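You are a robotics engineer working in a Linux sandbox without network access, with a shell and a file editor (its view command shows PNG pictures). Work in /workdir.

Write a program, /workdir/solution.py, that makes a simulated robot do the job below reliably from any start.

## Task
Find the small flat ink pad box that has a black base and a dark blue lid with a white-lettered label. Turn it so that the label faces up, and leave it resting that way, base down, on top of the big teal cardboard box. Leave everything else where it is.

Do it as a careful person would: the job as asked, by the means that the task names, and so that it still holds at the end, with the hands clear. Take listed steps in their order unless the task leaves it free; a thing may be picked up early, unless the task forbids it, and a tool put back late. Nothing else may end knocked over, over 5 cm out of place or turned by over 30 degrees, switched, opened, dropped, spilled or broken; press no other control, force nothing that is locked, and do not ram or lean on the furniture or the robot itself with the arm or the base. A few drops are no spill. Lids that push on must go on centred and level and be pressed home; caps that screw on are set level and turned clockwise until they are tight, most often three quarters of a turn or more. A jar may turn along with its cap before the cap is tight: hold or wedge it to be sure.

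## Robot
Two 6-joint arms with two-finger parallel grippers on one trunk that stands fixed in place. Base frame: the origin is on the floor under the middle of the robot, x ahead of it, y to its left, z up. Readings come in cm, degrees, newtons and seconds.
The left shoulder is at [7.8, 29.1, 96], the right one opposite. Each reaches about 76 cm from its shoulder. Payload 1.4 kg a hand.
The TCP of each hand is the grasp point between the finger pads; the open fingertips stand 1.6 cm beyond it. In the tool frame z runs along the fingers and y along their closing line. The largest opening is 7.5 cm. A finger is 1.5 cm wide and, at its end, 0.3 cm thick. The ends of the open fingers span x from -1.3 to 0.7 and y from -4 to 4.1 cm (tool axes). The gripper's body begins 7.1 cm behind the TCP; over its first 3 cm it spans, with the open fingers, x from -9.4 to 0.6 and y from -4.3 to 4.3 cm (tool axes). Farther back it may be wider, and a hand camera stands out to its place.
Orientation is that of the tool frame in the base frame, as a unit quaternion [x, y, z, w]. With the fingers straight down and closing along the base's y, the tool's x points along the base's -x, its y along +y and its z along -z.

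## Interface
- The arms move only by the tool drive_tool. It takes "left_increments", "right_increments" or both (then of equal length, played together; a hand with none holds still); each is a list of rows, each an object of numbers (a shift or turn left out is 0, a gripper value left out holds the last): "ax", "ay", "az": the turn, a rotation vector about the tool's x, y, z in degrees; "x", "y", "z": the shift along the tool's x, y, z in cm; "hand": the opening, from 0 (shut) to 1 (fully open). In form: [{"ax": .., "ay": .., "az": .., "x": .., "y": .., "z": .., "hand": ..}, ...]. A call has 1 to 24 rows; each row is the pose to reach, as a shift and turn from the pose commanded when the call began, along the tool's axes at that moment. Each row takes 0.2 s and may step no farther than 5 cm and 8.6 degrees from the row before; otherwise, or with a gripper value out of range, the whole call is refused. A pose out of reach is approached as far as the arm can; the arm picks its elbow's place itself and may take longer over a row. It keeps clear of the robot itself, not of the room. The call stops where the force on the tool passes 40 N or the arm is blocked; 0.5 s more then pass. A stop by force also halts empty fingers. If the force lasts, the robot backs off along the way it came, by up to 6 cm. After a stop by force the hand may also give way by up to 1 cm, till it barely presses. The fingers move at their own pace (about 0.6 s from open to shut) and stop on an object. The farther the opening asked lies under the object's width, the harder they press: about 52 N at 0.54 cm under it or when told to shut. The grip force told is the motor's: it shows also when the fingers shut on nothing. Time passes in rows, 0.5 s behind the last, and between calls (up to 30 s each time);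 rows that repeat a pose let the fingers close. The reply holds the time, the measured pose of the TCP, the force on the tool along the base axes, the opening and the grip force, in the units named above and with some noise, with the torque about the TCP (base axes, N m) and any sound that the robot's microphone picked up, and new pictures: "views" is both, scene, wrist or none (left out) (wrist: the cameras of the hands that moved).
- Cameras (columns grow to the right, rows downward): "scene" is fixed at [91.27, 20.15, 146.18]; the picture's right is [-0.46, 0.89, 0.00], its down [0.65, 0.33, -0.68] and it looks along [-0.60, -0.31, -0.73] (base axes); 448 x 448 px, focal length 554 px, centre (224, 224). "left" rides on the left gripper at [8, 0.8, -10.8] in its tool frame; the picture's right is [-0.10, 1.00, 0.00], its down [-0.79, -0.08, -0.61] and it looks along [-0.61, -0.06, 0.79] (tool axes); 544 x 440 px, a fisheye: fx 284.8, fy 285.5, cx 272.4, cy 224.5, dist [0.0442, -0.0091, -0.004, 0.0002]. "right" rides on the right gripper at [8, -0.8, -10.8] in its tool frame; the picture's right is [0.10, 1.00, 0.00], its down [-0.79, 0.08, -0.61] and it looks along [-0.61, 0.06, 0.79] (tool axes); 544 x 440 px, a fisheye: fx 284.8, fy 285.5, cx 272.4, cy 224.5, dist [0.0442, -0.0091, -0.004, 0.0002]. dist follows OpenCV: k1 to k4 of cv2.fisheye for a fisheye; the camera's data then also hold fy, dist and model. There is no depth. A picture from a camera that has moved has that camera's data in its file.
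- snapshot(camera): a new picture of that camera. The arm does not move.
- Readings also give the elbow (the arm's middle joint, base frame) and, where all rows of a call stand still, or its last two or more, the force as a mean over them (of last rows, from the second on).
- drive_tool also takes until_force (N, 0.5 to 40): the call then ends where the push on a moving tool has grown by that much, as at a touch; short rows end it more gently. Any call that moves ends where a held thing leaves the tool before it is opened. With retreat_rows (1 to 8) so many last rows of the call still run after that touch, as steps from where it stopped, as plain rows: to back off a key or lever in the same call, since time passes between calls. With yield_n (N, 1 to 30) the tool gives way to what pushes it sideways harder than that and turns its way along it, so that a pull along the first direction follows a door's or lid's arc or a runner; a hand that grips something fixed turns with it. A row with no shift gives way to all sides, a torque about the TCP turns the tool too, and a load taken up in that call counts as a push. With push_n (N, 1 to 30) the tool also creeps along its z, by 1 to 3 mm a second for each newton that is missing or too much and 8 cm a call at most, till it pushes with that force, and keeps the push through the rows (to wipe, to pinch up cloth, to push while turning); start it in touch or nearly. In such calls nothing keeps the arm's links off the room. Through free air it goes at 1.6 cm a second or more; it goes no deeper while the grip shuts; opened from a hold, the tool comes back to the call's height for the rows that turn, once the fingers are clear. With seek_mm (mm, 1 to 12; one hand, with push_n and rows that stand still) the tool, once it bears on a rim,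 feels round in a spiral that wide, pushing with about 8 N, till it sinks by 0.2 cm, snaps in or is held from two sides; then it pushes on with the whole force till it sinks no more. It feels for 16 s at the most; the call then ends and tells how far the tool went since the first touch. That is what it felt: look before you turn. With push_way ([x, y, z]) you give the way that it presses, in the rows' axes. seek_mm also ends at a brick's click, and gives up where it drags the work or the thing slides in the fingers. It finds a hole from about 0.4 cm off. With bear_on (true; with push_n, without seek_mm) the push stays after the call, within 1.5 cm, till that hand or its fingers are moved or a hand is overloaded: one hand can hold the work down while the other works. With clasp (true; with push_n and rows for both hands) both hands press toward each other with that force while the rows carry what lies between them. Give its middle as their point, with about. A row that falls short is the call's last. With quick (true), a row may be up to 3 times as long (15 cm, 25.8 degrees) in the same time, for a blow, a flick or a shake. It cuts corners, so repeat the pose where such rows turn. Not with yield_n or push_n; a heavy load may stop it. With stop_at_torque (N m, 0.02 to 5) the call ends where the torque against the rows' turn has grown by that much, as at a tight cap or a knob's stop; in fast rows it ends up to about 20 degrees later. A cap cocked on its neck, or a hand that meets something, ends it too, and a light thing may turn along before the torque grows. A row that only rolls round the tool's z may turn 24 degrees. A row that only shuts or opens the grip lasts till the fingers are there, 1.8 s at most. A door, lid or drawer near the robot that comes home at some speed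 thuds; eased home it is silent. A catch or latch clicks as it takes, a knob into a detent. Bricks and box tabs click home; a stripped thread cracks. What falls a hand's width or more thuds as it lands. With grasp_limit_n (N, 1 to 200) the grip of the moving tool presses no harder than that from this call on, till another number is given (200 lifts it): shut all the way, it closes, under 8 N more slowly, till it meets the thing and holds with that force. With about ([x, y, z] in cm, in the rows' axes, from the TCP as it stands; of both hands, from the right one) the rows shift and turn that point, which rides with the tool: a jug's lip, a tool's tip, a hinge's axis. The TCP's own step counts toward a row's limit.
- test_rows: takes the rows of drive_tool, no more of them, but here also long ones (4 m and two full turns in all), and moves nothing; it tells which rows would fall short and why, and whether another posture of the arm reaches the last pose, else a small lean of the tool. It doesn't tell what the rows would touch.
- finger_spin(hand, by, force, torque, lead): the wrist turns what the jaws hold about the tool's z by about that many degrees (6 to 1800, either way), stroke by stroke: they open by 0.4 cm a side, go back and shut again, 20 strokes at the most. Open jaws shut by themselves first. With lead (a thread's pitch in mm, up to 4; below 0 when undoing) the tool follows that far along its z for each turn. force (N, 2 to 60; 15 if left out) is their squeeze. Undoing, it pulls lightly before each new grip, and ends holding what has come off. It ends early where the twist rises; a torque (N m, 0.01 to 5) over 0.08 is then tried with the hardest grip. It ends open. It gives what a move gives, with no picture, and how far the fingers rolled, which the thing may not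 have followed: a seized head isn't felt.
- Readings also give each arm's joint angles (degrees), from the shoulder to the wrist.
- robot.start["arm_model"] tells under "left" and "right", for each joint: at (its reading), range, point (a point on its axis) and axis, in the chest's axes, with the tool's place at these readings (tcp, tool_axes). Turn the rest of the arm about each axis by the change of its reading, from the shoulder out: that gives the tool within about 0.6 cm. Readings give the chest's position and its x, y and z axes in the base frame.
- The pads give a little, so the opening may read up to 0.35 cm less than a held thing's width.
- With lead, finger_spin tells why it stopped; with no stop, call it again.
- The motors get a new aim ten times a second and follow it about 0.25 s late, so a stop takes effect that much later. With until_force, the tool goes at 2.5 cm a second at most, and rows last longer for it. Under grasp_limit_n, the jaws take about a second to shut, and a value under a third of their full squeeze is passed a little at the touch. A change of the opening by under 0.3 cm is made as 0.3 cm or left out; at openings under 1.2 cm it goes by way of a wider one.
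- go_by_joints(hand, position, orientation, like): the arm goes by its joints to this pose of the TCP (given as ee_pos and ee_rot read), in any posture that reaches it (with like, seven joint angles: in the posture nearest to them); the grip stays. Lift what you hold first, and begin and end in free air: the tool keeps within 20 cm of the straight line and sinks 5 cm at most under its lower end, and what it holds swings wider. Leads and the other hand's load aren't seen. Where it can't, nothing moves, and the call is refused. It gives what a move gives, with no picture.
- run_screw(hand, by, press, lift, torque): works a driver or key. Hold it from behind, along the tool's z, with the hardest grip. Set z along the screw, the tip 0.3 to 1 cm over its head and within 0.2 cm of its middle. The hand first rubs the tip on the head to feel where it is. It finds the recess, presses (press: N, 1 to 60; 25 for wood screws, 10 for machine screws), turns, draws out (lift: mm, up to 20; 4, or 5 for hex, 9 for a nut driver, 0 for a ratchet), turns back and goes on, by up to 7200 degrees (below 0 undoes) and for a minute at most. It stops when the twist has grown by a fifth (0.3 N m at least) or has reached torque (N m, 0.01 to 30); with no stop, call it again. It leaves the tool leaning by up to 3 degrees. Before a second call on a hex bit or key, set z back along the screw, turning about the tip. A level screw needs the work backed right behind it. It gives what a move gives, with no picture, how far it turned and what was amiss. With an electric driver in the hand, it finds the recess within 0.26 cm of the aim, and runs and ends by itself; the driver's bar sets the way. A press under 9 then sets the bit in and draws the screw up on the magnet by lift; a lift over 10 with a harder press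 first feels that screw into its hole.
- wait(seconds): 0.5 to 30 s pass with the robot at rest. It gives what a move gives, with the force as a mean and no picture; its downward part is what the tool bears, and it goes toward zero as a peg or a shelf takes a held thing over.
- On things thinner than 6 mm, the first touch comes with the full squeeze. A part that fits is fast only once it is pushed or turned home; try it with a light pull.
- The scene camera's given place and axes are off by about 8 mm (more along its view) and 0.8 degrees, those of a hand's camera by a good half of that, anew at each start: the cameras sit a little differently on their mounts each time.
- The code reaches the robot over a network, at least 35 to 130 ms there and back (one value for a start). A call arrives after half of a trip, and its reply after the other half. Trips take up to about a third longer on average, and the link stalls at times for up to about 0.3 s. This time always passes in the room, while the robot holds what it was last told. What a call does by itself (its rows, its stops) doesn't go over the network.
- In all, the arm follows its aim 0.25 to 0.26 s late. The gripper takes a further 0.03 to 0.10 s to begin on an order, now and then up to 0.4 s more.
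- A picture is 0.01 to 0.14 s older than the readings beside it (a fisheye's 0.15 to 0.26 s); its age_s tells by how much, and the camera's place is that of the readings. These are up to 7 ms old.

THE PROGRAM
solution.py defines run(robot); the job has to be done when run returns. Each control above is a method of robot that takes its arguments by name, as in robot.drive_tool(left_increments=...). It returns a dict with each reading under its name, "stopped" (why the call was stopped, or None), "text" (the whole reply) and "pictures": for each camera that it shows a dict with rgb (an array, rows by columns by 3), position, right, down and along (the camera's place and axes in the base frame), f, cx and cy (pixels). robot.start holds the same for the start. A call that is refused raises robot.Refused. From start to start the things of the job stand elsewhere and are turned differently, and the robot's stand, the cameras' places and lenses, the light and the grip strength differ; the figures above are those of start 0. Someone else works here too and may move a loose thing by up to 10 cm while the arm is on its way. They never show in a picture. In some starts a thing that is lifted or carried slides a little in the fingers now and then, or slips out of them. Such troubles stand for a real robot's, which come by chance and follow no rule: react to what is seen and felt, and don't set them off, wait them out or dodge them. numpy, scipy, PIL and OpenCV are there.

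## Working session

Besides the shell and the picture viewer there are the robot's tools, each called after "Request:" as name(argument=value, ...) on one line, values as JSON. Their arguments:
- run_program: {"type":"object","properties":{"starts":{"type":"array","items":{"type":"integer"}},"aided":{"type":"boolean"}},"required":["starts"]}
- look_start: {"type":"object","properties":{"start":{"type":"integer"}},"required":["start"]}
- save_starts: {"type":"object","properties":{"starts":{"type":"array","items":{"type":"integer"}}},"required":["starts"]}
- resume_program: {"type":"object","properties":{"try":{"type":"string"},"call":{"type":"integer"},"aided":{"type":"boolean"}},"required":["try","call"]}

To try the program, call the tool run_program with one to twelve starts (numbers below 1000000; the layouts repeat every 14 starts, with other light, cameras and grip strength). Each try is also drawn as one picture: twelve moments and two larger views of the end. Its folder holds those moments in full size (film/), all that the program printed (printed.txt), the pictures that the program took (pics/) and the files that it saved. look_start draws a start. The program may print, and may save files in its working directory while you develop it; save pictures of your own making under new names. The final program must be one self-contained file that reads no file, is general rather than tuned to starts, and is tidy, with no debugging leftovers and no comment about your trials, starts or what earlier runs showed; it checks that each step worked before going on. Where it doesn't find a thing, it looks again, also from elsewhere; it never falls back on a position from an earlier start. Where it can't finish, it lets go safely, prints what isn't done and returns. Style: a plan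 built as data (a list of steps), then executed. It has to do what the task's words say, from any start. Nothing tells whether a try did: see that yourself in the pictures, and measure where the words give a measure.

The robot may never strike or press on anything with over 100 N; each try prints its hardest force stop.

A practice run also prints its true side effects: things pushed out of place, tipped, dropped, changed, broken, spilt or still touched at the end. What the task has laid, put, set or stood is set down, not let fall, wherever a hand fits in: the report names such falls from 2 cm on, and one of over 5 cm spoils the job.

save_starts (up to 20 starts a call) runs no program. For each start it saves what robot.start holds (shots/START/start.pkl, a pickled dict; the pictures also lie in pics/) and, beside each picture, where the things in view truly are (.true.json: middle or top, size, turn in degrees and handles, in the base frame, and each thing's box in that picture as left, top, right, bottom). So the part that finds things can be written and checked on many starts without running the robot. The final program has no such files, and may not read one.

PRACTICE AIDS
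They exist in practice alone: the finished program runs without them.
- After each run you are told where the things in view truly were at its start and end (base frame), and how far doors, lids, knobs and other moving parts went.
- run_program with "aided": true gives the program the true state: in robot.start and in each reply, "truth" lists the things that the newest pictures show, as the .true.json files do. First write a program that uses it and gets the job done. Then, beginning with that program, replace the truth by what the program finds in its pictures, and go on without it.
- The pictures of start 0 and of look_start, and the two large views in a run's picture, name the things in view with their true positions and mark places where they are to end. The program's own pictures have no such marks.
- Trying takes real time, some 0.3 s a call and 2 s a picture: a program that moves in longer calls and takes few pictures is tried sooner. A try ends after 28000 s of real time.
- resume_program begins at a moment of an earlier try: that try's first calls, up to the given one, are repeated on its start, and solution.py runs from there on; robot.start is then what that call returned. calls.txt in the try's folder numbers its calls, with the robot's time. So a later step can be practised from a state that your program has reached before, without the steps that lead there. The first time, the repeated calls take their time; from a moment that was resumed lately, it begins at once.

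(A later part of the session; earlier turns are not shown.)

```bash
cd /workdir; wc -l src/*.py; cat dev/build.sh
```

```text
   57 src/debug.py
  129 src/p1_geometry.py
   57 src/p1b_arms.py
  390 src/p2_vision.py
  211 src/p3_site.py
  372 src/p4_job.py
 1216 total
#!/bin/bash
cd /workdir
python - "$@" <<'P'
import glob,sys
s='\n\n'.join(open(f).read().strip('\n')+'\n' for f in sorted(glob.glob('src/p*.py')))
if 'dev' in sys.argv: s+=open('src/debug.py').read()
open('solution.py','w').write(s)
P
python -c "import sys;sys.dont_write_bytecode=True;import solution"; wc -l solution.py
```

```bash
cd /workdir; cat src/p1_geometry.py src/p1b_arms.py
```

```text
"""Turn the dark blue ink pad label up and leave it on top of the teal box.

The job goes in rounds. Each round looks for the box and the pad, builds a list of steps for
one transfer of the pad, and executes it. The pad is held by its ends with slanted fingers, so
a quarter turn of the hand lays it flat. Where one hand cannot both fetch it and reach the box,
the pad is first laid on a bare spot of the table. The arms' readings are only roughly right,
so every close move is steered by the hand's own camera. Lengths are in cm, angles in degrees,
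and poses are 4 x 4 matrices or arrays of them.
"""
import itertools
from collections import namedtuple

import cv2
import numpy as np
from scipy.optimize import least_squares
from scipy.spatial.transform import Rotation

X, Y, UP = np.eye(3)
SIGNS = np.array(list(itertools.product((-1.0, 1.0), repeat=3)))

# The things, about their middles. The pad's z is the way its label faces.
PAD_HALF = np.array([3.1, 2.2, 0.85])
LID = (np.array([-3.11, -2.18, -0.05]), np.array([3.11, 2.18, 0.85]))
BASE = (np.array([-2.95, -2.08, -0.85]), np.array([2.95, 2.08, -0.05]))
EDGE_TILT = 83.0  # The lid is wider than the base, so on an edge the pad leans back.
BOX_HALF = np.array([7.5, 5.0, 4.5])
USUAL_TABLE_HEIGHT = 75.0

# The gripper, in the tool frame. A finger's rim is listed as (x, thickness, z).
FULL_OPENING = 7.5
FRONT_RIM = np.array([[0.65, 2.7, -5.5], [0.65, 1.99, -4.0], [0.65, 1.4, -2.7],
                      [0.65, 0.82, -1.3], [0.65, 0.55, 0.0], [0.65, 0.28, 1.6]])
BACK_RIM = np.array([[-0.55, 0.28, 1.6], [-1.8, 0.55, 0.0], [-2.9, 0.82, -1.3], [-4.0, 1.4, -2.7],
                     [-5.3, 1.99, -4.0], [-7.5, 2.4, -5.0], [-9.8, 2.7, -5.5]])
FINGER_OUTLINE = np.array([*FRONT_RIM[[1, 3, 4, 5]], [0.65, 0, 1.6], [-0.52, 0, 1.6],
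                           [-2.19, 0, -0.5], [-4.16, 0, -3.6]])


class Setback(Exception):
    """A step did not work out; the round begins anew."""


# ---------------------------------------------------------------- geometry

def unit(v):
    return v / np.linalg.norm(v, axis=-1, keepdims=True)


def frame(position, axes=np.eye(3)):
    position = np.asarray(position, float)
    pose = np.zeros(np.broadcast_shapes(position.shape[:-1], axes.shape[:-2]) + (4, 4))
    pose[..., :3, :3], pose[..., :3, 3], pose[..., 3, 3] = axes, position, 1.0
    return pose


def turned(vector):
    """The turn by a rotation vector."""
    vector = np.asarray(vector, float)
    axes = Rotation.from_rotvec(vector.reshape(-1, 3), degrees=True).as_matrix()
    return frame(np.zeros(3), axes.reshape(vector.shape[:-1] + (3, 3)))


def spin(axis, angles):
    return turned(np.multiply.outer(angles, axis))


def turn_of(pose):
    return Rotation.from_matrix(pose[..., :3, :3]).as_rotvec(degrees=True)


def place_of(pose):
    return pose[..., :3, 3]


def inverse(pose):
    axes = np.swapaxes(pose[..., :3, :3], -1, -2)
    return frame(-(axes @ pose[..., :3, 3:])[..., 0], axes)


def carried(pose, points):
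    """Points of a body, brought to where the pose puts them."""
    return points @ np.swapaxes(pose[..., :3, :3], -1, -2) + pose[..., None, :3, 3]


def nudged(pose, step):
    """The pose shifted by step[:3] and turned about its own origin by step[3:], in outer axes."""
    return frame(place_of(pose) + step[..., :3], (turned(step[..., 3:]) @ pose)[..., :3, :3])


def gap_between(a, b):
    """The distance and the angle between two poses."""
    change = inverse(a) @ b
    return np.linalg.norm(place_of(change), axis=-1), np.linalg.norm(turn_of(change), axis=-1)


def foot_of(pose, half):
    """The height of a box's lowest corner."""
    return pose[..., 2, 3] - np.abs(pose[..., 2, :3]) @ half


def distance_to_box(points, pose, half):
    beyond = np.abs((points - place_of(pose)) @ pose[:3, :3]) - half
    return np.linalg.norm(np.maximum(beyond, 0), axis=-1) + np.minimum(beyond.max(-1), 0)


def ray_depths(origin, rays, poses, low, high):
    """How far each ray goes till it meets a box, for each pose of the box; inf for a miss."""
    back = inverse(poses)
    start = carried(back, origin[None])[:, 0].astype(np.float32)
    near, far = 0.0, np.inf
    for axis in range(3):
        way = back[:, axis, :3].astype(np.float32) @ rays.T.astype(np.float32) + 1e-9
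        a, b = ((np.float32(end[axis]) - start[:, axis, None]) / way for end in (low, high))
        near, far = np.maximum(near, np.minimum(a, b)), np.minimum(far, np.maximum(a, b))
    return np.where(near < far, near, np.inf)


def rounded_box(low, high, radius):
    """The corner points of a box with rounded edges."""
    centres = np.where(SIGNS > 0, high - radius, low + radius)
    ways = unit((SIGNS[1:] + 1) / 2)
    return np.unique((centres[:, None] + radius * SIGNS[:, None] * ways).reshape(-1, 3), axis=0)


def on_fingers(points, opening):
    """Points of one finger, put on both fingers at this opening."""
    return [(points + Y * opening / 2) * [1, side, 1] for side in (-1, 1)]



# ---------------------------------------------------------------- the arms

SIDES = {"left": 1, "right": -1}
SHOULDER = np.array([6.0, 30.0, 96.0])
SHOULDER_OFFSET, UPPER_ARM, FOREARM, WRIST_LINK = 2.0, 26.4, 25.22, 7.4
WRIST_IN_TOOL = np.array([-4.4, 0.0, -16.63])
# Joints: turn of the base, shoulder, bend of the elbow, wrist pitch, wrist yaw, roll.
LOWEST_JOINTS = np.array([-148, -88, 0, -74, -88, -118])
HIGHEST_JOINTS = np.array([148, 118, 161, 102, 88, 118])


def shoulder_of(name):
    return SHOULDER * [1, SIDES[name], 1]


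def within_reach(places):
    nearest = np.hypot(places[..., 0] - SHOULDER[0], np.abs(places[..., 1]) - SHOULDER[1])
    return (places[..., 0] > 20) & (nearest < 80)


def joints_at(name, tools):
    """The joint angles for each tool pose, and the slack left to the nearest limit.

    The slack is in degrees, and a centimetre of spare reach counts as four.
    """
    wrist = carried(tools, WRIST_IN_TOOL[None])[..., 0, :] - shoulder_of(name)
    turn = np.arctan2(wrist[..., 1], wrist[..., 0])
    cos, sin = np.cos(turn)[..., None], np.sin(turn)[..., None]
    out = cos * tools[..., 0, :3] + sin * tools[..., 1, :3]
    aside = cos * tools[..., 1, :3] - sin * tools[..., 0, :3]
    yaw = np.arcsin(np.clip(aside[..., 2], -1, 1))
    roll = np.arctan2(aside[..., 0], aside[..., 1])
    pitch = np.arctan2(out[..., 2], tools[..., 2, 2]) % (2 * np.pi)
    far = np.hypot(wrist[..., 0], wrist[..., 1]) - SHOULDER_OFFSET - WRIST_LINK * np.sin(pitch)
    high = wrist[..., 2] - WRIST_LINK * np.cos(pitch)
    span = np.hypot(far, high)
    bend = np.arccos(np.clip((span ** 2 - UPPER_ARM ** 2 - FOREARM ** 2)
                             / (2 * UPPER_ARM * FOREARM), -1, 1))
    lift = np.arctan2(far, high) - np.arctan2(FOREARM * np.sin(bend),
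                                              UPPER_ARM + FOREARM * np.cos(bend))
    joints = np.degrees(np.stack([turn, lift, bend, pitch - lift - bend, yaw, roll], -1))
    slack = np.minimum(joints - LOWEST_JOINTS, HIGHEST_JOINTS - joints).min(-1)
    return joints, np.minimum(slack, 4 * (UPPER_ARM + FOREARM - 0.2 - span))


def tool_at(name, joints):
    turn, lift, bend, pitch, yaw, roll = np.moveaxis(joints, -1, 0)
    return (frame(shoulder_of(name)) @ spin(UP, turn) @ frame(SHOULDER_OFFSET * X)
            @ spin(Y, lift) @ frame(UPPER_ARM * UP) @ spin(Y, bend) @ frame(FOREARM * UP)
            @ spin(Y, pitch) @ frame(WRIST_LINK * UP) @ spin(X, -yaw) @ spin(UP, roll)
            @ frame(-WRIST_IN_TOOL))


def aimed(heading, tilt):
    """The tool's axes with the fingers tilted from straight down towards a heading."""
    return spin(UP, heading) @ spin(Y, 180 - np.asarray(tilt))
```

```bash
cd /workdir; cat src/p2_vision.py
```

```text
# ---------------------------------------------------------------- pictures

def sample(image, pixels):
    pixels = pixels.astype(np.float32)
    return cv2.remap(image, pixels[..., 0], pixels[..., 1], cv2.INTER_LINEAR,
                     borderMode=cv2.BORDER_REPLICATE)


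def camera_pose(picture):
    axes = np.stack([picture[name] for name in ("right", "down", "along")], axis=1)
    return frame(picture["position"], Rotation.from_matrix(axes).as_matrix())


class View:
    """A picture, the camera that took it, and maps of the colours that matter."""

    def __init__(self, picture, pose=None):
        self.pose = camera_pose(picture) if pose is None else pose
        self.focal = np.array([picture["f"], picture.get("fy", picture["f"])])
        self.centre = np.array([picture["cx"], picture["cy"]]) - 0.5
        self.fisheye = [*picture["dist"][::-1], 1] if picture.get("model") == "fisheye" else None
        self.rgb = cv2.GaussianBlur(np.asarray(picture["rgb"], np.float32), (0, 0), 0.6)
        r, g, b = np.moveaxis(self.rgb, 2, 0)
        self.blue = np.minimum((b - r) / (b + r + 20), 1.6 * (b - g) / (b + g + 20))
        self.teal = np.minimum((g - r) / (g + r + 20), 0.4 - 2 * (b - g) / (b + g + 20))
        self.wood = (r - b > 0.2 * r + 6) & (g > 0.42 * r) & (g < 1.02 * r) & (g > b)
        self.seen = np.ones(r.shape, np.uint8)
        if self.fisheye:
            rows, columns = np.indices(r.shape)
            self.seen[np.hypot(columns - self.centre[0], rows - self.centre[1])
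                      > 1.04 * self.focal[0]] = 0

    @property
    def origin(self):
        return place_of(self.pose)

    def scale_at(self, places):
        """Pixels to the centimetre at these places."""
        return self.focal[0] / np.linalg.norm(places - self.origin, axis=-1)

    def project(self, points):
        local = (points - self.origin) @ self.pose[:3, :3]
        if not self.fisheye:
            return local[..., :2] / np.maximum(local[..., 2:], 1e-3) * self.focal + self.centre
        radius = np.linalg.norm(local[..., :2], axis=-1, keepdims=True) + 1e-9
        angle = np.arctan2(radius, local[..., 2:])
        bent = angle * np.polyval(self.fisheye, np.minimum(angle, 1.3) ** 2)
        return local[..., :2] * bent / radius * self.focal + self.centre

    def rays(self, pixels):
        flat = (pixels - self.centre) / self.focal
        bent = np.linalg.norm(flat, axis=-1, keepdims=True) + 1e-9
        angle = bent if self.fisheye else np.arctan(bent)
        for _ in range(6 if self.fisheye else 0):
            angle = bent / np.polyval(self.fisheye, angle ** 2)
        return np.concatenate([flat * np.sin(angle) / bent, np.cos(angle)], -1) @ self.pose[:3, :3].T

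    def shows(self, pixels, border=0):
        size = np.array(self.seen.shape[::-1]) - 1
        inside = ((pixels >= border) & (pixels <= size - border)).all(-1)
        column, row = np.moveaxis(np.clip(pixels, 0, size).round().astype(int), -1, 0)
        return inside & (self.seen[row, column] > 0)

    def hide(self, outline):
        outline = outline.round().astype(np.int32)
        cv2.fillPoly(self.seen, [outline], 0)
        cv2.polylines(self.seen, [outline], True, 0, 3)

    def hide_pad(self, pad):
        self.hide(cv2.convexHull(self.project(carried(pad, PAD_POINTS)).astype(np.float32)))

    def hide_gripper(self, tool, opening):
        for finger in on_fingers(np.vstack([FRONT_RIM[0], FINGER_OUTLINE]), opening):
            outline = self.project(carried(tool, finger))
            self.hide(np.vstack([outline, outline[[-1, 0]] + [0, 60]]))
        self.seen[int(self.project(carried(tool, FRONT_RIM[:1] * [1, 0, 1]))[0, 1]):] = 0

    def black(self, pixels):
        """How black each pixel is, against the brightness round the given pixels."""
        value = self.rgb.max(2)
        bright = np.percentile(sample(value, pixels[None]), 80)
        warmth = (self.rgb[..., 0] - self.rgb[..., 2]) / (value + 30)
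        return np.clip(np.minimum((0.8 - value / bright) / 0.25, (0.3 - warmth) / 0.15), 0, 1)


def camera_mount(picture, tool):
    """Where a hand's camera truly sits in the tool frame, from the outline of its open fingers."""
    view = View(picture, inverse(tool) @ camera_pose(picture))
    points, ways = [], []
    for side, corners in zip((-1, 1), on_fingers(FINGER_OUTLINE, FULL_OPENING)):
        for a, b, count in zip(corners, corners[1:], (12, 6, 8, 2, 6, 8, 8)):
            points.append(a + np.outer((np.arange(count) + 0.5) / count, b - a))
            ways.append(np.tile(side * unit(b - a), (count, 1)))
    points, ways = np.vstack(points), np.vstack(ways)
    normals = unit(view.project(points + 0.01 * ways) - view.project(points))[:, ::-1] * [-1, 1]

    across, along = np.arange(-1.2, 1.21, 0.08), np.arange(-2.0, 2.01, 0.2)
    shifts = np.stack(np.meshgrid(across, across, along), -1).reshape(-1, 3) @ view.pose[:3, :3].T
    pixels = view.project(points - shifts[:, None])
    level = np.log(cv2.GaussianBlur(view.rgb, (0, 0), 1.2) + 20)
    contrast = (sample(level, pixels + 2 * normals) - sample(level, pixels - 2 * normals)).max(2)
    shift = shifts[np.argmax(np.clip(contrast, -0.3, 0.4).mean(1))]

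    for reach in (4, 2):
        steps = np.arange(-reach - 1, reach + 1.01, 0.25)
        pixels = view.project(points - shift)
        profile = sample(view.rgb, pixels[:, None] + steps[:, None] * normals[:, None])
        slope = np.linalg.norm(profile[:, 8:] - profile[:, :-8], axis=2)
        weight = np.maximum(slope - 0.7 * slope.max(1, keepdims=True), 0) + 1e-9
        edges = pixels + (weight @ steps[4:-4] / weight.sum(1))[:, None] * normals
        clear = slope.max(1) > 12
        fit = least_squares(lambda s: ((view.project(points - s) - edges) * normals).sum(1) * clear,
                            shift, loss="cauchy", f_scale=0.7)
        shift = fit.x
    return frame(shift) @ view.pose, np.mean(clear & (np.abs(fit.fun) < 1.0))


# ---------------------------------------------------------------- finding things

Sighting = namedtuple("Sighting", "score pose")
PAD_RESTS = np.array([*spin(X, [0, 30, 60, EDGE_TILT, 135, 180]), spin(Y, 83)])
LID_POINTS = rounded_box(*LID, 0.2)
PAD_POINTS = np.vstack([LID_POINTS, rounded_box(*BASE, 0.2)])
BOX_POINTS = SIGNS * BOX_HALF
UNIT_GRID = np.array(list(itertools.product(np.linspace(-0.9, 0.9, 7), repeat=3)))


def blobs(view, colour, seed_levels, least_pixels):
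    """Filled masks of the patches of a colour, each cut at a share of its own strength."""
    found = []
    for seed_level in seed_levels:
        seeds = ((colour > seed_level) & (view.seen > 0)).astype(np.uint8)
        count, labels, stats, _ = cv2.connectedComponentsWithStats(seeds)
        for k in sorted(range(1, count), key=lambda k: -stats[k, cv2.CC_STAT_AREA])[:12]:
            seed = labels == k
            if seed.sum() < least_pixels or any(mask[seed].mean() > 0.3 for mask in found):
                continue
            wide = (colour > 0.45 * np.median(colour[seed])) & (view.seen > 0)
            parts = cv2.connectedComponents(wide.astype(np.uint8))[1]
            part = (parts == np.bincount(parts[seed & wide]).argmax()).astype(np.uint8)
            contours = cv2.findContours(part, cv2.RETR_EXTERNAL, cv2.CHAIN_APPROX_SIMPLE)[0]
            found.append(cv2.drawContours(part, contours, -1, 1, -1).astype(np.float32))
    return found


def pixels_round(view, pixel, radius, count):
    steps = np.linspace(-radius, radius, count)
    pixels = np.stack(np.meshgrid(steps, steps), -1).reshape(-1, 2)
    pixels = pixel + pixels[np.linalg.norm(pixels, axis=1) <= radius]
    return pixels[view.shows(pixels)]


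def centre_of(mask):
    return np.argwhere(mask > 0).mean(0)[::-1]


def on_level(view, pixel, heights):
    """Where a pixel's ray comes down to these heights."""
    ray = view.rays(pixel)
    return view.origin + np.multiply.outer((heights - view.origin[2]) / min(ray[2], -0.05), ray)


def climb(score, pose, view, stride, rounds):
    """Pattern search for the best place and heading of an upright or resting thing."""
    sight = unit(place_of(pose) - view.origin)
    across = unit(np.cross(sight, view.pose[:3, 1]))
    ways = np.zeros((4, 6))
    ways[:3, :3], ways[3, 5] = [across, np.cross(sight, across), 3 * sight], 12
    ways = np.vstack([np.zeros(6), ways, -ways, ways[1:3].sum(0), -ways[1:3].sum(0)])
    for _ in range(rounds):
        trials = nudged(pose, stride * ways)
        scores = score(trials)
        pose = trials[np.argmax(scores)]
        stride *= 0.6 if np.argmax(scores) == 0 else 1
        if stride < 0.04:
            break
    return Sighting(scores.max(), pose)


def match_pad(view, mask, supports):
    """The resting pose of the pad that explains a blue patch best, and how well it does."""
    middle = centre_of(mask)
    distance = np.linalg.norm(on_level(view, middle, np.mean(supports) + 1.5) - view.origin)
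    pixels = pixels_round(view, middle, 7.5 * view.focal[0] / distance, 64)
    rays = view.rays(pixels)
    blue = sample(mask, pixels[None])[0]
    black = sample(view.black(pixels), pixels[None])[0] * (1 - blue)
    outside = mask.sum() * (distance * 63 / 15 / view.focal[0]) ** 2 - blue.sum()

    def parts(poses):
        lid, base = (ray_depths(view.origin, rays, poses, *part) for part in (LID, BASE))
        return (lid < base).astype(np.float32), (base < lid).astype(np.float32)

    def score(poses):
        lid, base = parts(poses)
        agreed = lid @ blue + 0.6 * base @ black
        claimed = lid @ (1 - blue) + blue.sum() + max(outside, 0) + 0.6 * base.sum(1) + 1
        floating = np.abs(foot_of(poses, PAD_HALF)[:, None] - supports).min(1)
        return agreed / claimed - 0.006 * floating ** 2

    starts = []
    for support, rest in itertools.product(supports, PAD_RESTS):
        poses = spin(UP, np.arange(0, 360, 15)) @ rest
        poses[:, :3, 3] = on_level(view, middle, support - foot_of(rest, PAD_HALF))
        lid = parts(poses)[0] + 1e-6
        drawn = lid @ pixels / lid.sum(1, keepdims=True)
        poses[:, :3, 3] = [on_level(view, 2 * middle - at, poses[0, 2, 3]) for at in drawn]
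        scores = score(poses)
        starts += [Sighting(scores[k], poses[k]) for k in np.argsort(-scores)[:2]]
    starts.sort(key=lambda s: -s.score)
    return max((climb(score, s.pose, view, 0.4, 24) for s in starts[:6]), key=lambda s: s.score)


def paleness(view, mask, radius):
    """Zero for a dark blue patch with black beside it, and more for lighter blue things."""
    value = view.rgb.max(2)
    bright = np.percentile(sample(value, pixels_round(view, centre_of(mask), radius, 32)[None]), 80)
    rim = cv2.dilate(mask, np.ones((7, 7))) > cv2.dilate(mask, np.ones((3, 3)))
    return (2.0 * max(np.median(view.rgb[mask > 0, 1]) / bright - 0.52, 0)
            + 0.4 * max(np.percentile(value[rim], 10) / bright - 0.5, 0))


def pad_sightings(view, table, box):
    """The blue patches that could be the pad, best first."""
    found = []
    for mask in blobs(view, view.blue, (0.25, 0.11), 12):
        middle, supports = centre_of(mask), [table]
        top = box[2, 3] + BOX_HALF[2]
        if distance_to_box(on_level(view, middle, top), box, BOX_HALF) < 3:
            supports.append(top)
        places = on_level(view, middle, np.array(supports) + 1.5)
        scales = view.scale_at(places)
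        areas = mask.sum() / scales ** 2
        if (within_reach(places) & (areas > 1.5) & (areas < 60)).any():
            doubt = paleness(view, mask, 7.5 * scales[0])
            if doubt < 0.4:
                score, pose = match_pad(view, mask, np.array(supports))
                found.append(Sighting(score - doubt, pose))
    return sorted(found, key=lambda s: -s.score)


def match_box(view, mask, place, table, expected):
    """The upright pose of the box that explains teal patches best, and how well it does."""
    radius = view.focal[0] * np.arctan(17 * view.scale_at(place) / view.focal[0])
    pixels = pixels_round(view, centre_of(mask), radius, 80)
    rays = view.rays(pixels)
    teal = sample(mask, pixels[None])[0]
    # Grey, white or blue pixels may belong to something in front of the box, so they count less.
    other = (1 - teal) * (0.3 + 0.7 * sample(view.wood.astype(np.float32), pixels[None])[0])

    def score(poses):
        box = np.isfinite(ray_depths(view.origin, rays, poses, -BOX_HALF, BOX_HALF))
        doubt = 0.002 * (foot_of(poses, BOX_HALF) - table) ** 2
        if expected is not None:
            moved = np.linalg.norm(place_of(poses - expected), axis=1)
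            askew = np.abs(poses[:, :3, 0] @ expected[:3, 1])
            doubt += np.minimum(0.006 * moved + 0.04 * askew, 0.04)
        return box @ teal / (teal.sum() + box @ other + 1) - doubt

    poses = frame([*place[:2], table + BOX_HALF[2]]) @ spin(UP, np.arange(0, 180, 30))
    starts = [*poses] if expected is None else [*poses, expected]
    best = max((climb(score, pose, view, 1.5, 12) for pose in starts), key=lambda s: s.score)
    return climb(score, best.pose, view, 0.5, 40)


def box_sighting(view, table, expected):
    """The rough pose of the teal box, or None."""
    patches = [(mask, on_level(view, centre_of(mask), table + 1.4 * BOX_HALF[2]))
               for mask in blobs(view, view.teal, (0.14,), 40)]
    patches = [(mask, place) for mask, place in patches if within_reach(place)]
    for _, place in sorted(patches, key=lambda patch: -patch[0].sum())[:3]:
        mask = np.maximum.reduce([mask for mask, at in patches if np.linalg.norm(at - place) < 16])
        if mask.sum() / view.scale_at(place) ** 2 > 25:
            found = match_box(view, mask, place, table, expected)
            if found.score > 0.78:
                return found
    return None


def silhouette(view, body, pose):
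    """Points along the outline of a convex body, their pixels and the outward normals there."""
    corners = carried(pose, body) - view.origin
    sight = unit(corners.mean(0))
    across = unit(np.cross(view.pose[:3, 1], sight))
    flat = corners @ np.stack([across, np.cross(sight, across)], 1) / (corners @ sight)[:, None]
    hull = body[cv2.convexHull(flat.astype(np.float32), returnPoints=False)[:, 0]]
    ends = view.project(carried(pose, hull))
    points, ways = [np.zeros((0, 3))], [np.zeros((0, 3))]
    for k in range(len(hull)):
        count = int(np.linalg.norm(ends[k] - ends[k - 1]) / 3)
        if count > 1:
            way = hull[k] - hull[k - 1]
            points.append(hull[k - 1] + np.outer((np.arange(count) + 0.5) / count, way))
            ways.append(np.tile(unit(way), (count, 1)))
    points, ways = np.vstack(points), np.vstack(ways)
    pixels = view.project(carried(pose, points))
    normals = unit(view.project(carried(pose, points + 0.01 * ways)) - pixels)[:, ::-1] * [1, -1]
    return points, pixels, normals


def edge_offsets(view, member, pixels, normals, reach):
    """How far out along each normal a thing's colour ends, and how clearly it does."""
    steps = np.arange(-reach - 3, reach + 3.01, 0.5)
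    lines = pixels[:, None] + steps[:, None] * normals[:, None]
    aside = normals[:, None, ::-1] * [1, -1]
    member, rgb = (sum(sample(image, lines + k * aside) for k in (-1, 0, 1)) / 3
                   for image in (member, view.rgb))
    drop = np.lib.stride_tricks.sliding_window_view(member, 13, axis=1) @ np.sign(6 - np.arange(13)) / 6
    best = np.argmax(drop * (1 - 0.3 * (steps[6:-6] / reach) ** 2), axis=1)
    window = rgb[np.arange(len(best))[:, None], best[:, None] + np.arange(13)]
    window = window - window.mean(2, keepdims=True)
    outer = window[:, -2:].mean(1, keepdims=True)
    change = window[:, :2].mean(1, keepdims=True) - outer
    share = np.clip(((window - outer) * change).sum(2) / ((change ** 2).sum(2) + 1), 0, 1)
    return steps[best] + 0.5 * share.sum(1) - 0.25, drop[np.arange(len(drop)), best]


def fit_outline(view, body, member, pose, reaches, leeway):
    """Fits a body's outline to the edge of its colour; the score is the share that agrees.

    leeway is the turn from the given pose that weighs as much as a pixel of misfit.
    """
    step = np.zeros(6)
    for reach in reaches:
        points, pixels, normals = silhouette(view, body, nudged(pose, step))
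        visible = view.shows(pixels - 2 * normals, 5)
        if visible.sum() < 20:
            return Sighting(0.0, pose)
        offsets, clearness = edge_offsets(view, member, pixels, normals, reach)
        edges = pixels + offsets[:, None] * normals
        used = visible & (clearness > 0.3) & view.shows(edges - 2 * normals, 5)

        def misfit(trial):
            return ((view.project(carried(nudged(pose, trial), points)) - edges) * normals).sum(1)

        for _ in range(4):
            now = misfit(step)
            slopes = np.stack([misfit(step + 1e-3 * way) - now for way in np.eye(6)], 1) / 1e-3
            weights = used / (1 + (now / (0.25 * reach)) ** 2)
            hold = np.diag([0.3] * 3 + [leeway ** -2] * 3)
            step = step - np.linalg.solve(slopes.T * weights @ slopes + hold,
                                          slopes.T * weights @ now + hold @ step)
    return Sighting(np.sum(used & (np.abs(misfit(step)) < 1.5)) / visible.sum(), nudged(pose, step))


def membership(view, colour, pose, half):
    """A colour's map, scaled to run from 0 to 1 for the thing at this pose."""
    pixels = view.project(carried(pose, half * UNIT_GRID))
    values = sample(colour, pixels[None])[0][view.shows(pixels)]
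    level = max(np.percentile(values, 70) if len(values) else 0.0, 0.12)
    return np.clip((colour / level - 0.15) / 0.5, 0, 1)


def fit_pad(view, pose, reaches, leeway):
    """The pad's exact pose: by the lid's outline from the label side, else by its whole outline."""
    member, body = membership(view, view.blue, pose, PAD_HALF), LID_POINTS
    if unit(view.origin - place_of(pose)) @ pose[:3, 2] < 0.25:
        around = view.project(carried(pose, np.vstack([1.5 * PAD_POINTS, 2 * PAD_POINTS])))
        member, body = np.maximum(member, view.black(around)), PAD_POINTS
    return fit_outline(view, body, member, pose, reaches, leeway)


def fit_box(view, pose):
    member = membership(view, view.teal, pose, BOX_HALF)
    return fit_outline(view, BOX_POINTS, member, pose, (14, 7, 3), 1.0)


def locate_box(view, table, expected, least_share):
    """The box's pose, or None where the view shows too small a share of its outline."""
    found = box_sighting(view, table, expected)
    if not found or view.shows(silhouette(view, BOX_POINTS, found.pose)[1], 5).mean() < least_share:
        return None
    if not view.fisheye:
        found.pose[:3, 3] = on_level(view, view.project(place_of(found.pose)), table + BOX_HALF[2])
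        return found.pose
    fit = fit_box(view, found.pose)
    return fit.pose if fit.score > 0.75 else found.pose


def follow_pad(view, expected, leeway):
    """The pad's pose where it is at most a few centimetres from the expected one, or None."""
    sight = place_of(expected) - view.origin
    shifts = [view.rays(centre_of(mask)) * np.linalg.norm(sight) - sight
              for mask in blobs(view, view.blue, (0.2,), 200)]
    best = Sighting(0.55, None)
    for shift in [0 * sight, *sorted(shifts, key=np.linalg.norm)[:2]]:
        if best.score < 0.85 and np.linalg.norm(shift) < 4:
            fit = fit_pad(view, frame(shift) @ expected, (12, 12, 6, 3, 2), leeway)
            best = max(best, fit, key=lambda s: s.score)
    return best.pose
```

```bash
cd /workdir; cat src/p3_site.py
```

```text
# ---------------------------------------------------------------- the table, and planning on it

def grasp_poses():
    """Tool poses in the pad's frame, and what speaks against each.

    They go across either span, from either face, at several slants. For tight spots there are
    also grasps nearer to an edge and a little askew, which swing one finger's thick root aside.
    """
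    def slanted(slants):
        tools = spin(Y, slants)
        tips = carried(tools, np.array([FRONT_RIM[-1], BACK_RIM[0]]))[..., 2].max(-1)
        tools[:, 0, 3], tools[:, 2, 3] = -0.5 * np.sin(np.radians(slants)), PAD_HALF[2] - 0.4 - tips
        return tools

    sides = spin(X, [[180], [0]]) @ spin(UP, [0, 90, 180, 270])
    square = slanted([-50, -45, -38, -25, -10, 10, 20, 28, 32, 36, 40, 44])
    groups = [(0.0, sides.reshape(-1, 1, 4, 4) @ square)]
    for cost, shift, skew in ((2.0, 0.7, 6), (5.0, 1.4, 10)):
        tools = frame(-shift * X) @ spin(UP, [[-skew], [skew]]) @ slanted([36, 42])
        groups.append((cost, sides[0, 1::2, None, None] @ tools))
    grasps = np.concatenate([tools.reshape(-1, 4, 4) for _, tools in groups])
    costs = np.concatenate([np.full(tools.size // 16, cost) for cost, tools in groups])
    return grasps, costs + 0.3 * span_of(grasps) - 1.3 * np.abs(grasps[:, 2, 2])


def span_of(grasp):
    """The width of the pad between the fingers."""
    return 2 * PAD_HALF[np.abs(grasp[..., :3, 1]).argmax(-1)]


def hand_points():
    """Points all over the open hand, the fingertips first."""
    skin = np.linspace(FRONT_RIM[::-1], np.delete(BACK_RIM, -2, 0), 8).reshape(-1, 3)
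    body = SIGNS * [5.0, 4.3, 1.5] + [-4.4, 0, -8.6]
    camera = SIGNS * [1.0, 1.8, 1.0] + [8.6, 0, -11.6]
    wrist = WRIST_IN_TOOL + 7 * spin(UP, np.arange(0, 360, 45))[:, :3, 0]
    points = np.vstack([*on_fingers(skin, FULL_OPENING), body, camera, wrist])
    return points[np.argsort(-points[:, 2])]


GRASPS, GRASP_COSTS = grasp_poses()
HAND_POINTS = hand_points()
FINGERTIPS = np.sum(HAND_POINTS[:, 2] > -2)
REGRASP_COST = 7.0
CELL = 0.25
MAP_CORNER = np.array([10.0, -60.0])
MAP_CELLS = np.stack(np.indices((360, 480)), -1) * CELL + MAP_CORNER


def backed(tools, distance):
    return tools @ frame(-distance * UP)


def raised(poses, height):
    return frame(np.multiply.outer(height, UP)) @ poses


def resting(poses):
    """The pad's poses, shifted up or down till their lowest corner is at height zero."""
    return raised(poses, -foot_of(poses, PAD_HALF))


def room_round(free):
    return cv2.distanceTransform(np.pad(free, 1).astype(np.uint8), cv2.DIST_L2, 5)[1:-1, 1:-1] * CELL


class Site:
    """What is known of the table, the teal box and the bare wood round them."""

    def __init__(self):
        self.table = USUAL_TABLE_HEIGHT
        self.box, self.box_found = frame(np.zeros(3)), False
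        self.to_clutter = self.room = None

    @property
    def box_top(self):
        return self.box @ frame(BOX_HALF[2] * UP)

    def map_from(self, views):
        """Maps how far each cell is from any thing, and how much plain wood lies round it.

        The floor is wood too, but its plank lines keep it from being plain.
        """
        cells = np.dstack([MAP_CELLS, np.full(MAP_CELLS.shape[:2], self.table)])
        empty, rooms = False, []
        for view in views:
            pixels = view.project(cells)
            level = np.log(cv2.GaussianBlur(view.rgb[..., 1], (0, 0), 0.8) + 10)
            steps = cv2.morphologyEx(level, cv2.MORPH_GRADIENT, np.ones((3, 3)))
            wood, plain = (view.shows(pixels) & (sample(image.astype(np.float32), pixels) > 0.5)
                           for image in (view.wood, view.wood & (steps < 0.13)))
            empty |= wood
            rooms.append(room_round(plain))
        self.to_clutter, self.room = room_round(empty), np.max(rooms, 0)

    def carries(self, pad):
        """Whether the pad lies label up on the box, with all its corners over the top."""
        on_top = inverse(self.box_top) @ pad
        corners = carried(on_top, SIGNS * PAD_HALF)
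        return (on_top[2, 2] > 0.95 and abs(on_top[2, 3] - PAD_HALF[2]) < 2.0
                and (np.abs(corners[:, :2]) < BOX_HALF[:2] + 0.2).all())

    def effort(self, hand, tools):
        """What speaks against working at each tool pose; inf where it cannot be done."""
        flat = tools.reshape(-1, 4, 4)
        cost = np.full(len(flat), np.inf)
        index = np.flatnonzero(flat[:, 2, 2] < -0.5)
        index = index[hand.joints(flat[index])[1] > 1.5]
        for part in np.array_split(index, len(index) // 4000 + 1):
            tool = flat[part]
            way = np.stack([tool, backed(tool, 2), backed(tool, 4.5), backed(tool, 8), raised(tool, 4)])
            slack = hand.joints(way)[1].min(0)
            points = carried(tool, HAND_POINTS)
            heights = points[..., 2] - self.table
            over_table = heights[:, FINGERTIPS:].min(1)
            off_box = distance_to_box(points, self.box, BOX_HALF).min(1)
            near = (off_box < 6) & (off_box > -1.3) & (slack > 1.5)
            off_box[near] = distance_to_box(carried(way[:-1, near], HAND_POINTS),
                                            self.box, BOX_HALF).min((0, 2))
            cells = np.clip((points[..., :2] - MAP_CORNER) / CELL, 0, np.array(self.room.shape) - 1)
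            crowding = np.clip(1.5 - self.to_clutter[tuple(cells.astype(int).T)].T, 0, 1)
            total = (16 / np.maximum(slack, 1) + 4 * np.exp(-np.maximum(over_table, 0))
                     + 3 * np.exp(-np.maximum(off_box, -1.3) / 0.7)
                     + 0.1 * (crowding * np.clip(2.2 - heights / 2.2, 0, 1)).sum(1))
            cost[part] = np.where((slack > 1.5) & (over_table > 0.3) & (off_box > -1.3), total, np.inf)
        return cost.reshape(tools.shape[:-2])

    def places_on_box(self):
        """Label-up poses on the box, and their costs: the middle and the level are best."""
        shifts = np.array(list(itertools.product((0, -1.2, 1.2, -2.4, 2.4), (0, -1, 1), [0])))
        leans = np.array([0 * X, *(a * axis for a in (-10, -5, 5, 10) for axis in (X, Y))])
        poses = (frame(shifts)[:, None, None] @ spin(UP, np.arange(0, 360, 12))[:, None]
                 @ resting(turned(leans)))
        corners = np.abs(carried(poses, SIGNS * PAD_HALF)[..., :2])
        margin = (BOX_HALF[:2] - corners).min((-1, -2))
        cost = (0.4 * (shifts ** 2).sum(1)[:, None, None] + 0.04 * (leans ** 2).sum(1)
                + np.maximum(1.5 - margin, 0))
        return self.box_top @ poses[margin > 0.8], cost[margin > 0.8]

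    def places_on_table(self, pad):
        """Flat and on-edge poses on the bare spots nearest to the pad, and their costs."""
        stride = int(3 / CELL)
        spots, room = MAP_CELLS[::stride, ::stride].reshape(-1, 2), self.room[::stride, ::stride].ravel()
        cost = 0.06 * np.linalg.norm(spots - place_of(pad)[:2], axis=1) + 2 / np.maximum(room - 4, 0.1)
        chosen = [k for k in np.argsort(cost) if room[k] > 5 and cost[k] < 4][:48]
        rests = resting(spin(X, [0, -5, 5, -EDGE_TILT, EDGE_TILT]))
        poses = (frame(np.c_[spots[chosen], np.full(len(chosen), self.table)])[:, None, None]
                 @ spin(UP, np.arange(0, 360, 15))[:, None] @ rests)
        costs = np.broadcast_to(cost[chosen, None, None] + [0, 1, 1, 1, 1], poses.shape[:3])
        return poses.reshape(-1, 4, 4), costs.ravel()


class Route:
    """The cheapest way to get the pad onto the box, by way of the table where it must be."""

    def __init__(self, site, hands, pad):
        self.site = site
        on_box, box_cost = site.places_on_box()
        self.stops, stop_cost = site.places_on_table(pad)

        def efforts(places):
            return np.stack([site.effort(hand, places[:, None] @ GRASPS) for hand in hands], 1)

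        at_stops = efforts(self.stops)
        holding = (efforts(on_box) + box_cost[:, None, None]).min(0)
        for _ in range(3):
            onward = (at_stops + GRASP_COSTS + holding).min((1, 2), initial=np.inf)
            self.stop_cost = stop_cost + REGRASP_COST + onward
            holding = np.minimum(holding, (at_stops + self.stop_cost[:, None, None]).min(0, initial=np.inf))
        total = efforts(pad[None])[0] + GRASP_COSTS + holding
        side, grasp = np.unravel_index(np.argmin(total), total.shape)
        self.hand, self.grasp, self.cost = hands[side], GRASPS[grasp], total.min()
        if not np.isfinite(self.cost):
            raise Setback("no way to fetch the pad and bring it to the box")

    def place(self, tool, grasp):
        """The tool pose at which to leave the pad as it is now held, and whether it is on the box."""
        on_box, box_cost = self.site.places_on_box()
        tools = np.concatenate([on_box, self.stops]) @ grasp
        distance = np.linalg.norm(place_of(tools - tool)[:, :2], axis=1)
        angle = gap_between(tool, tools)[1]
        cost = (self.site.effort(self.hand, tools) + np.concatenate([box_cost, self.stop_cost])
                + np.minimum(0.7 * distance + 0.06 * angle, 3.5) + 0.004 * angle)
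        if not np.isfinite(cost.min()):
            raise Setback("no place within reach to put the pad down")
        return tools[np.argmin(cost)], np.argmin(cost) < len(on_box)


def at_cruise(site, tools):
    """The tool poses, raised where needed so that the hand and its load pass over the box."""
    lowest = np.minimum(carried(tools, HAND_POINTS)[..., 2].min(-1), tools[..., 2, 3] - 2)
    return raised(tools, np.maximum(site.table + 2 * BOX_HALF[2] + 4.0 - lowest, 0))


def viewpoint(site, hands, pad, seen_at):
    """A hand and a tool pose that bring the pad into clear view, at seen_at in the tool frame."""
    options = []
    for hand in hands:
        ahead, aside = (place_of(pad) - shoulder_of(hand.name))[:2]
        headings = np.degrees(np.arctan2(aside, ahead)) + np.arange(-45, 46, 15)
        tools = frame(place_of(pad)) @ aimed(headings[:, None], np.arange(0, 56, 8)) @ frame(-seen_at)
        tools = at_cruise(site, tools.reshape(-1, 4, 4))
        sights = unit(place_of(tools @ hand.mount) - place_of(pad))
        hidden = np.isfinite(ray_depths(place_of(pad) + UP, sights, site.box[None],
                                        -BOX_HALF, BOX_HALF - UP))[0]
        cost = (20 / np.maximum(hand.joints(tools)[1], 0.2) + 6 * hidden
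                - 3 * np.abs(sights @ pad[:3, 2]) + 12 * (sights[:, 2] - 0.75) ** 2
                + 0.04 * np.minimum(gap_between(hand.pose, tools)[0], 25))
        options.append((cost.min(), hand, tools[np.argmin(cost)]))
    return min(options, key=lambda option: option[0])[1:]
```

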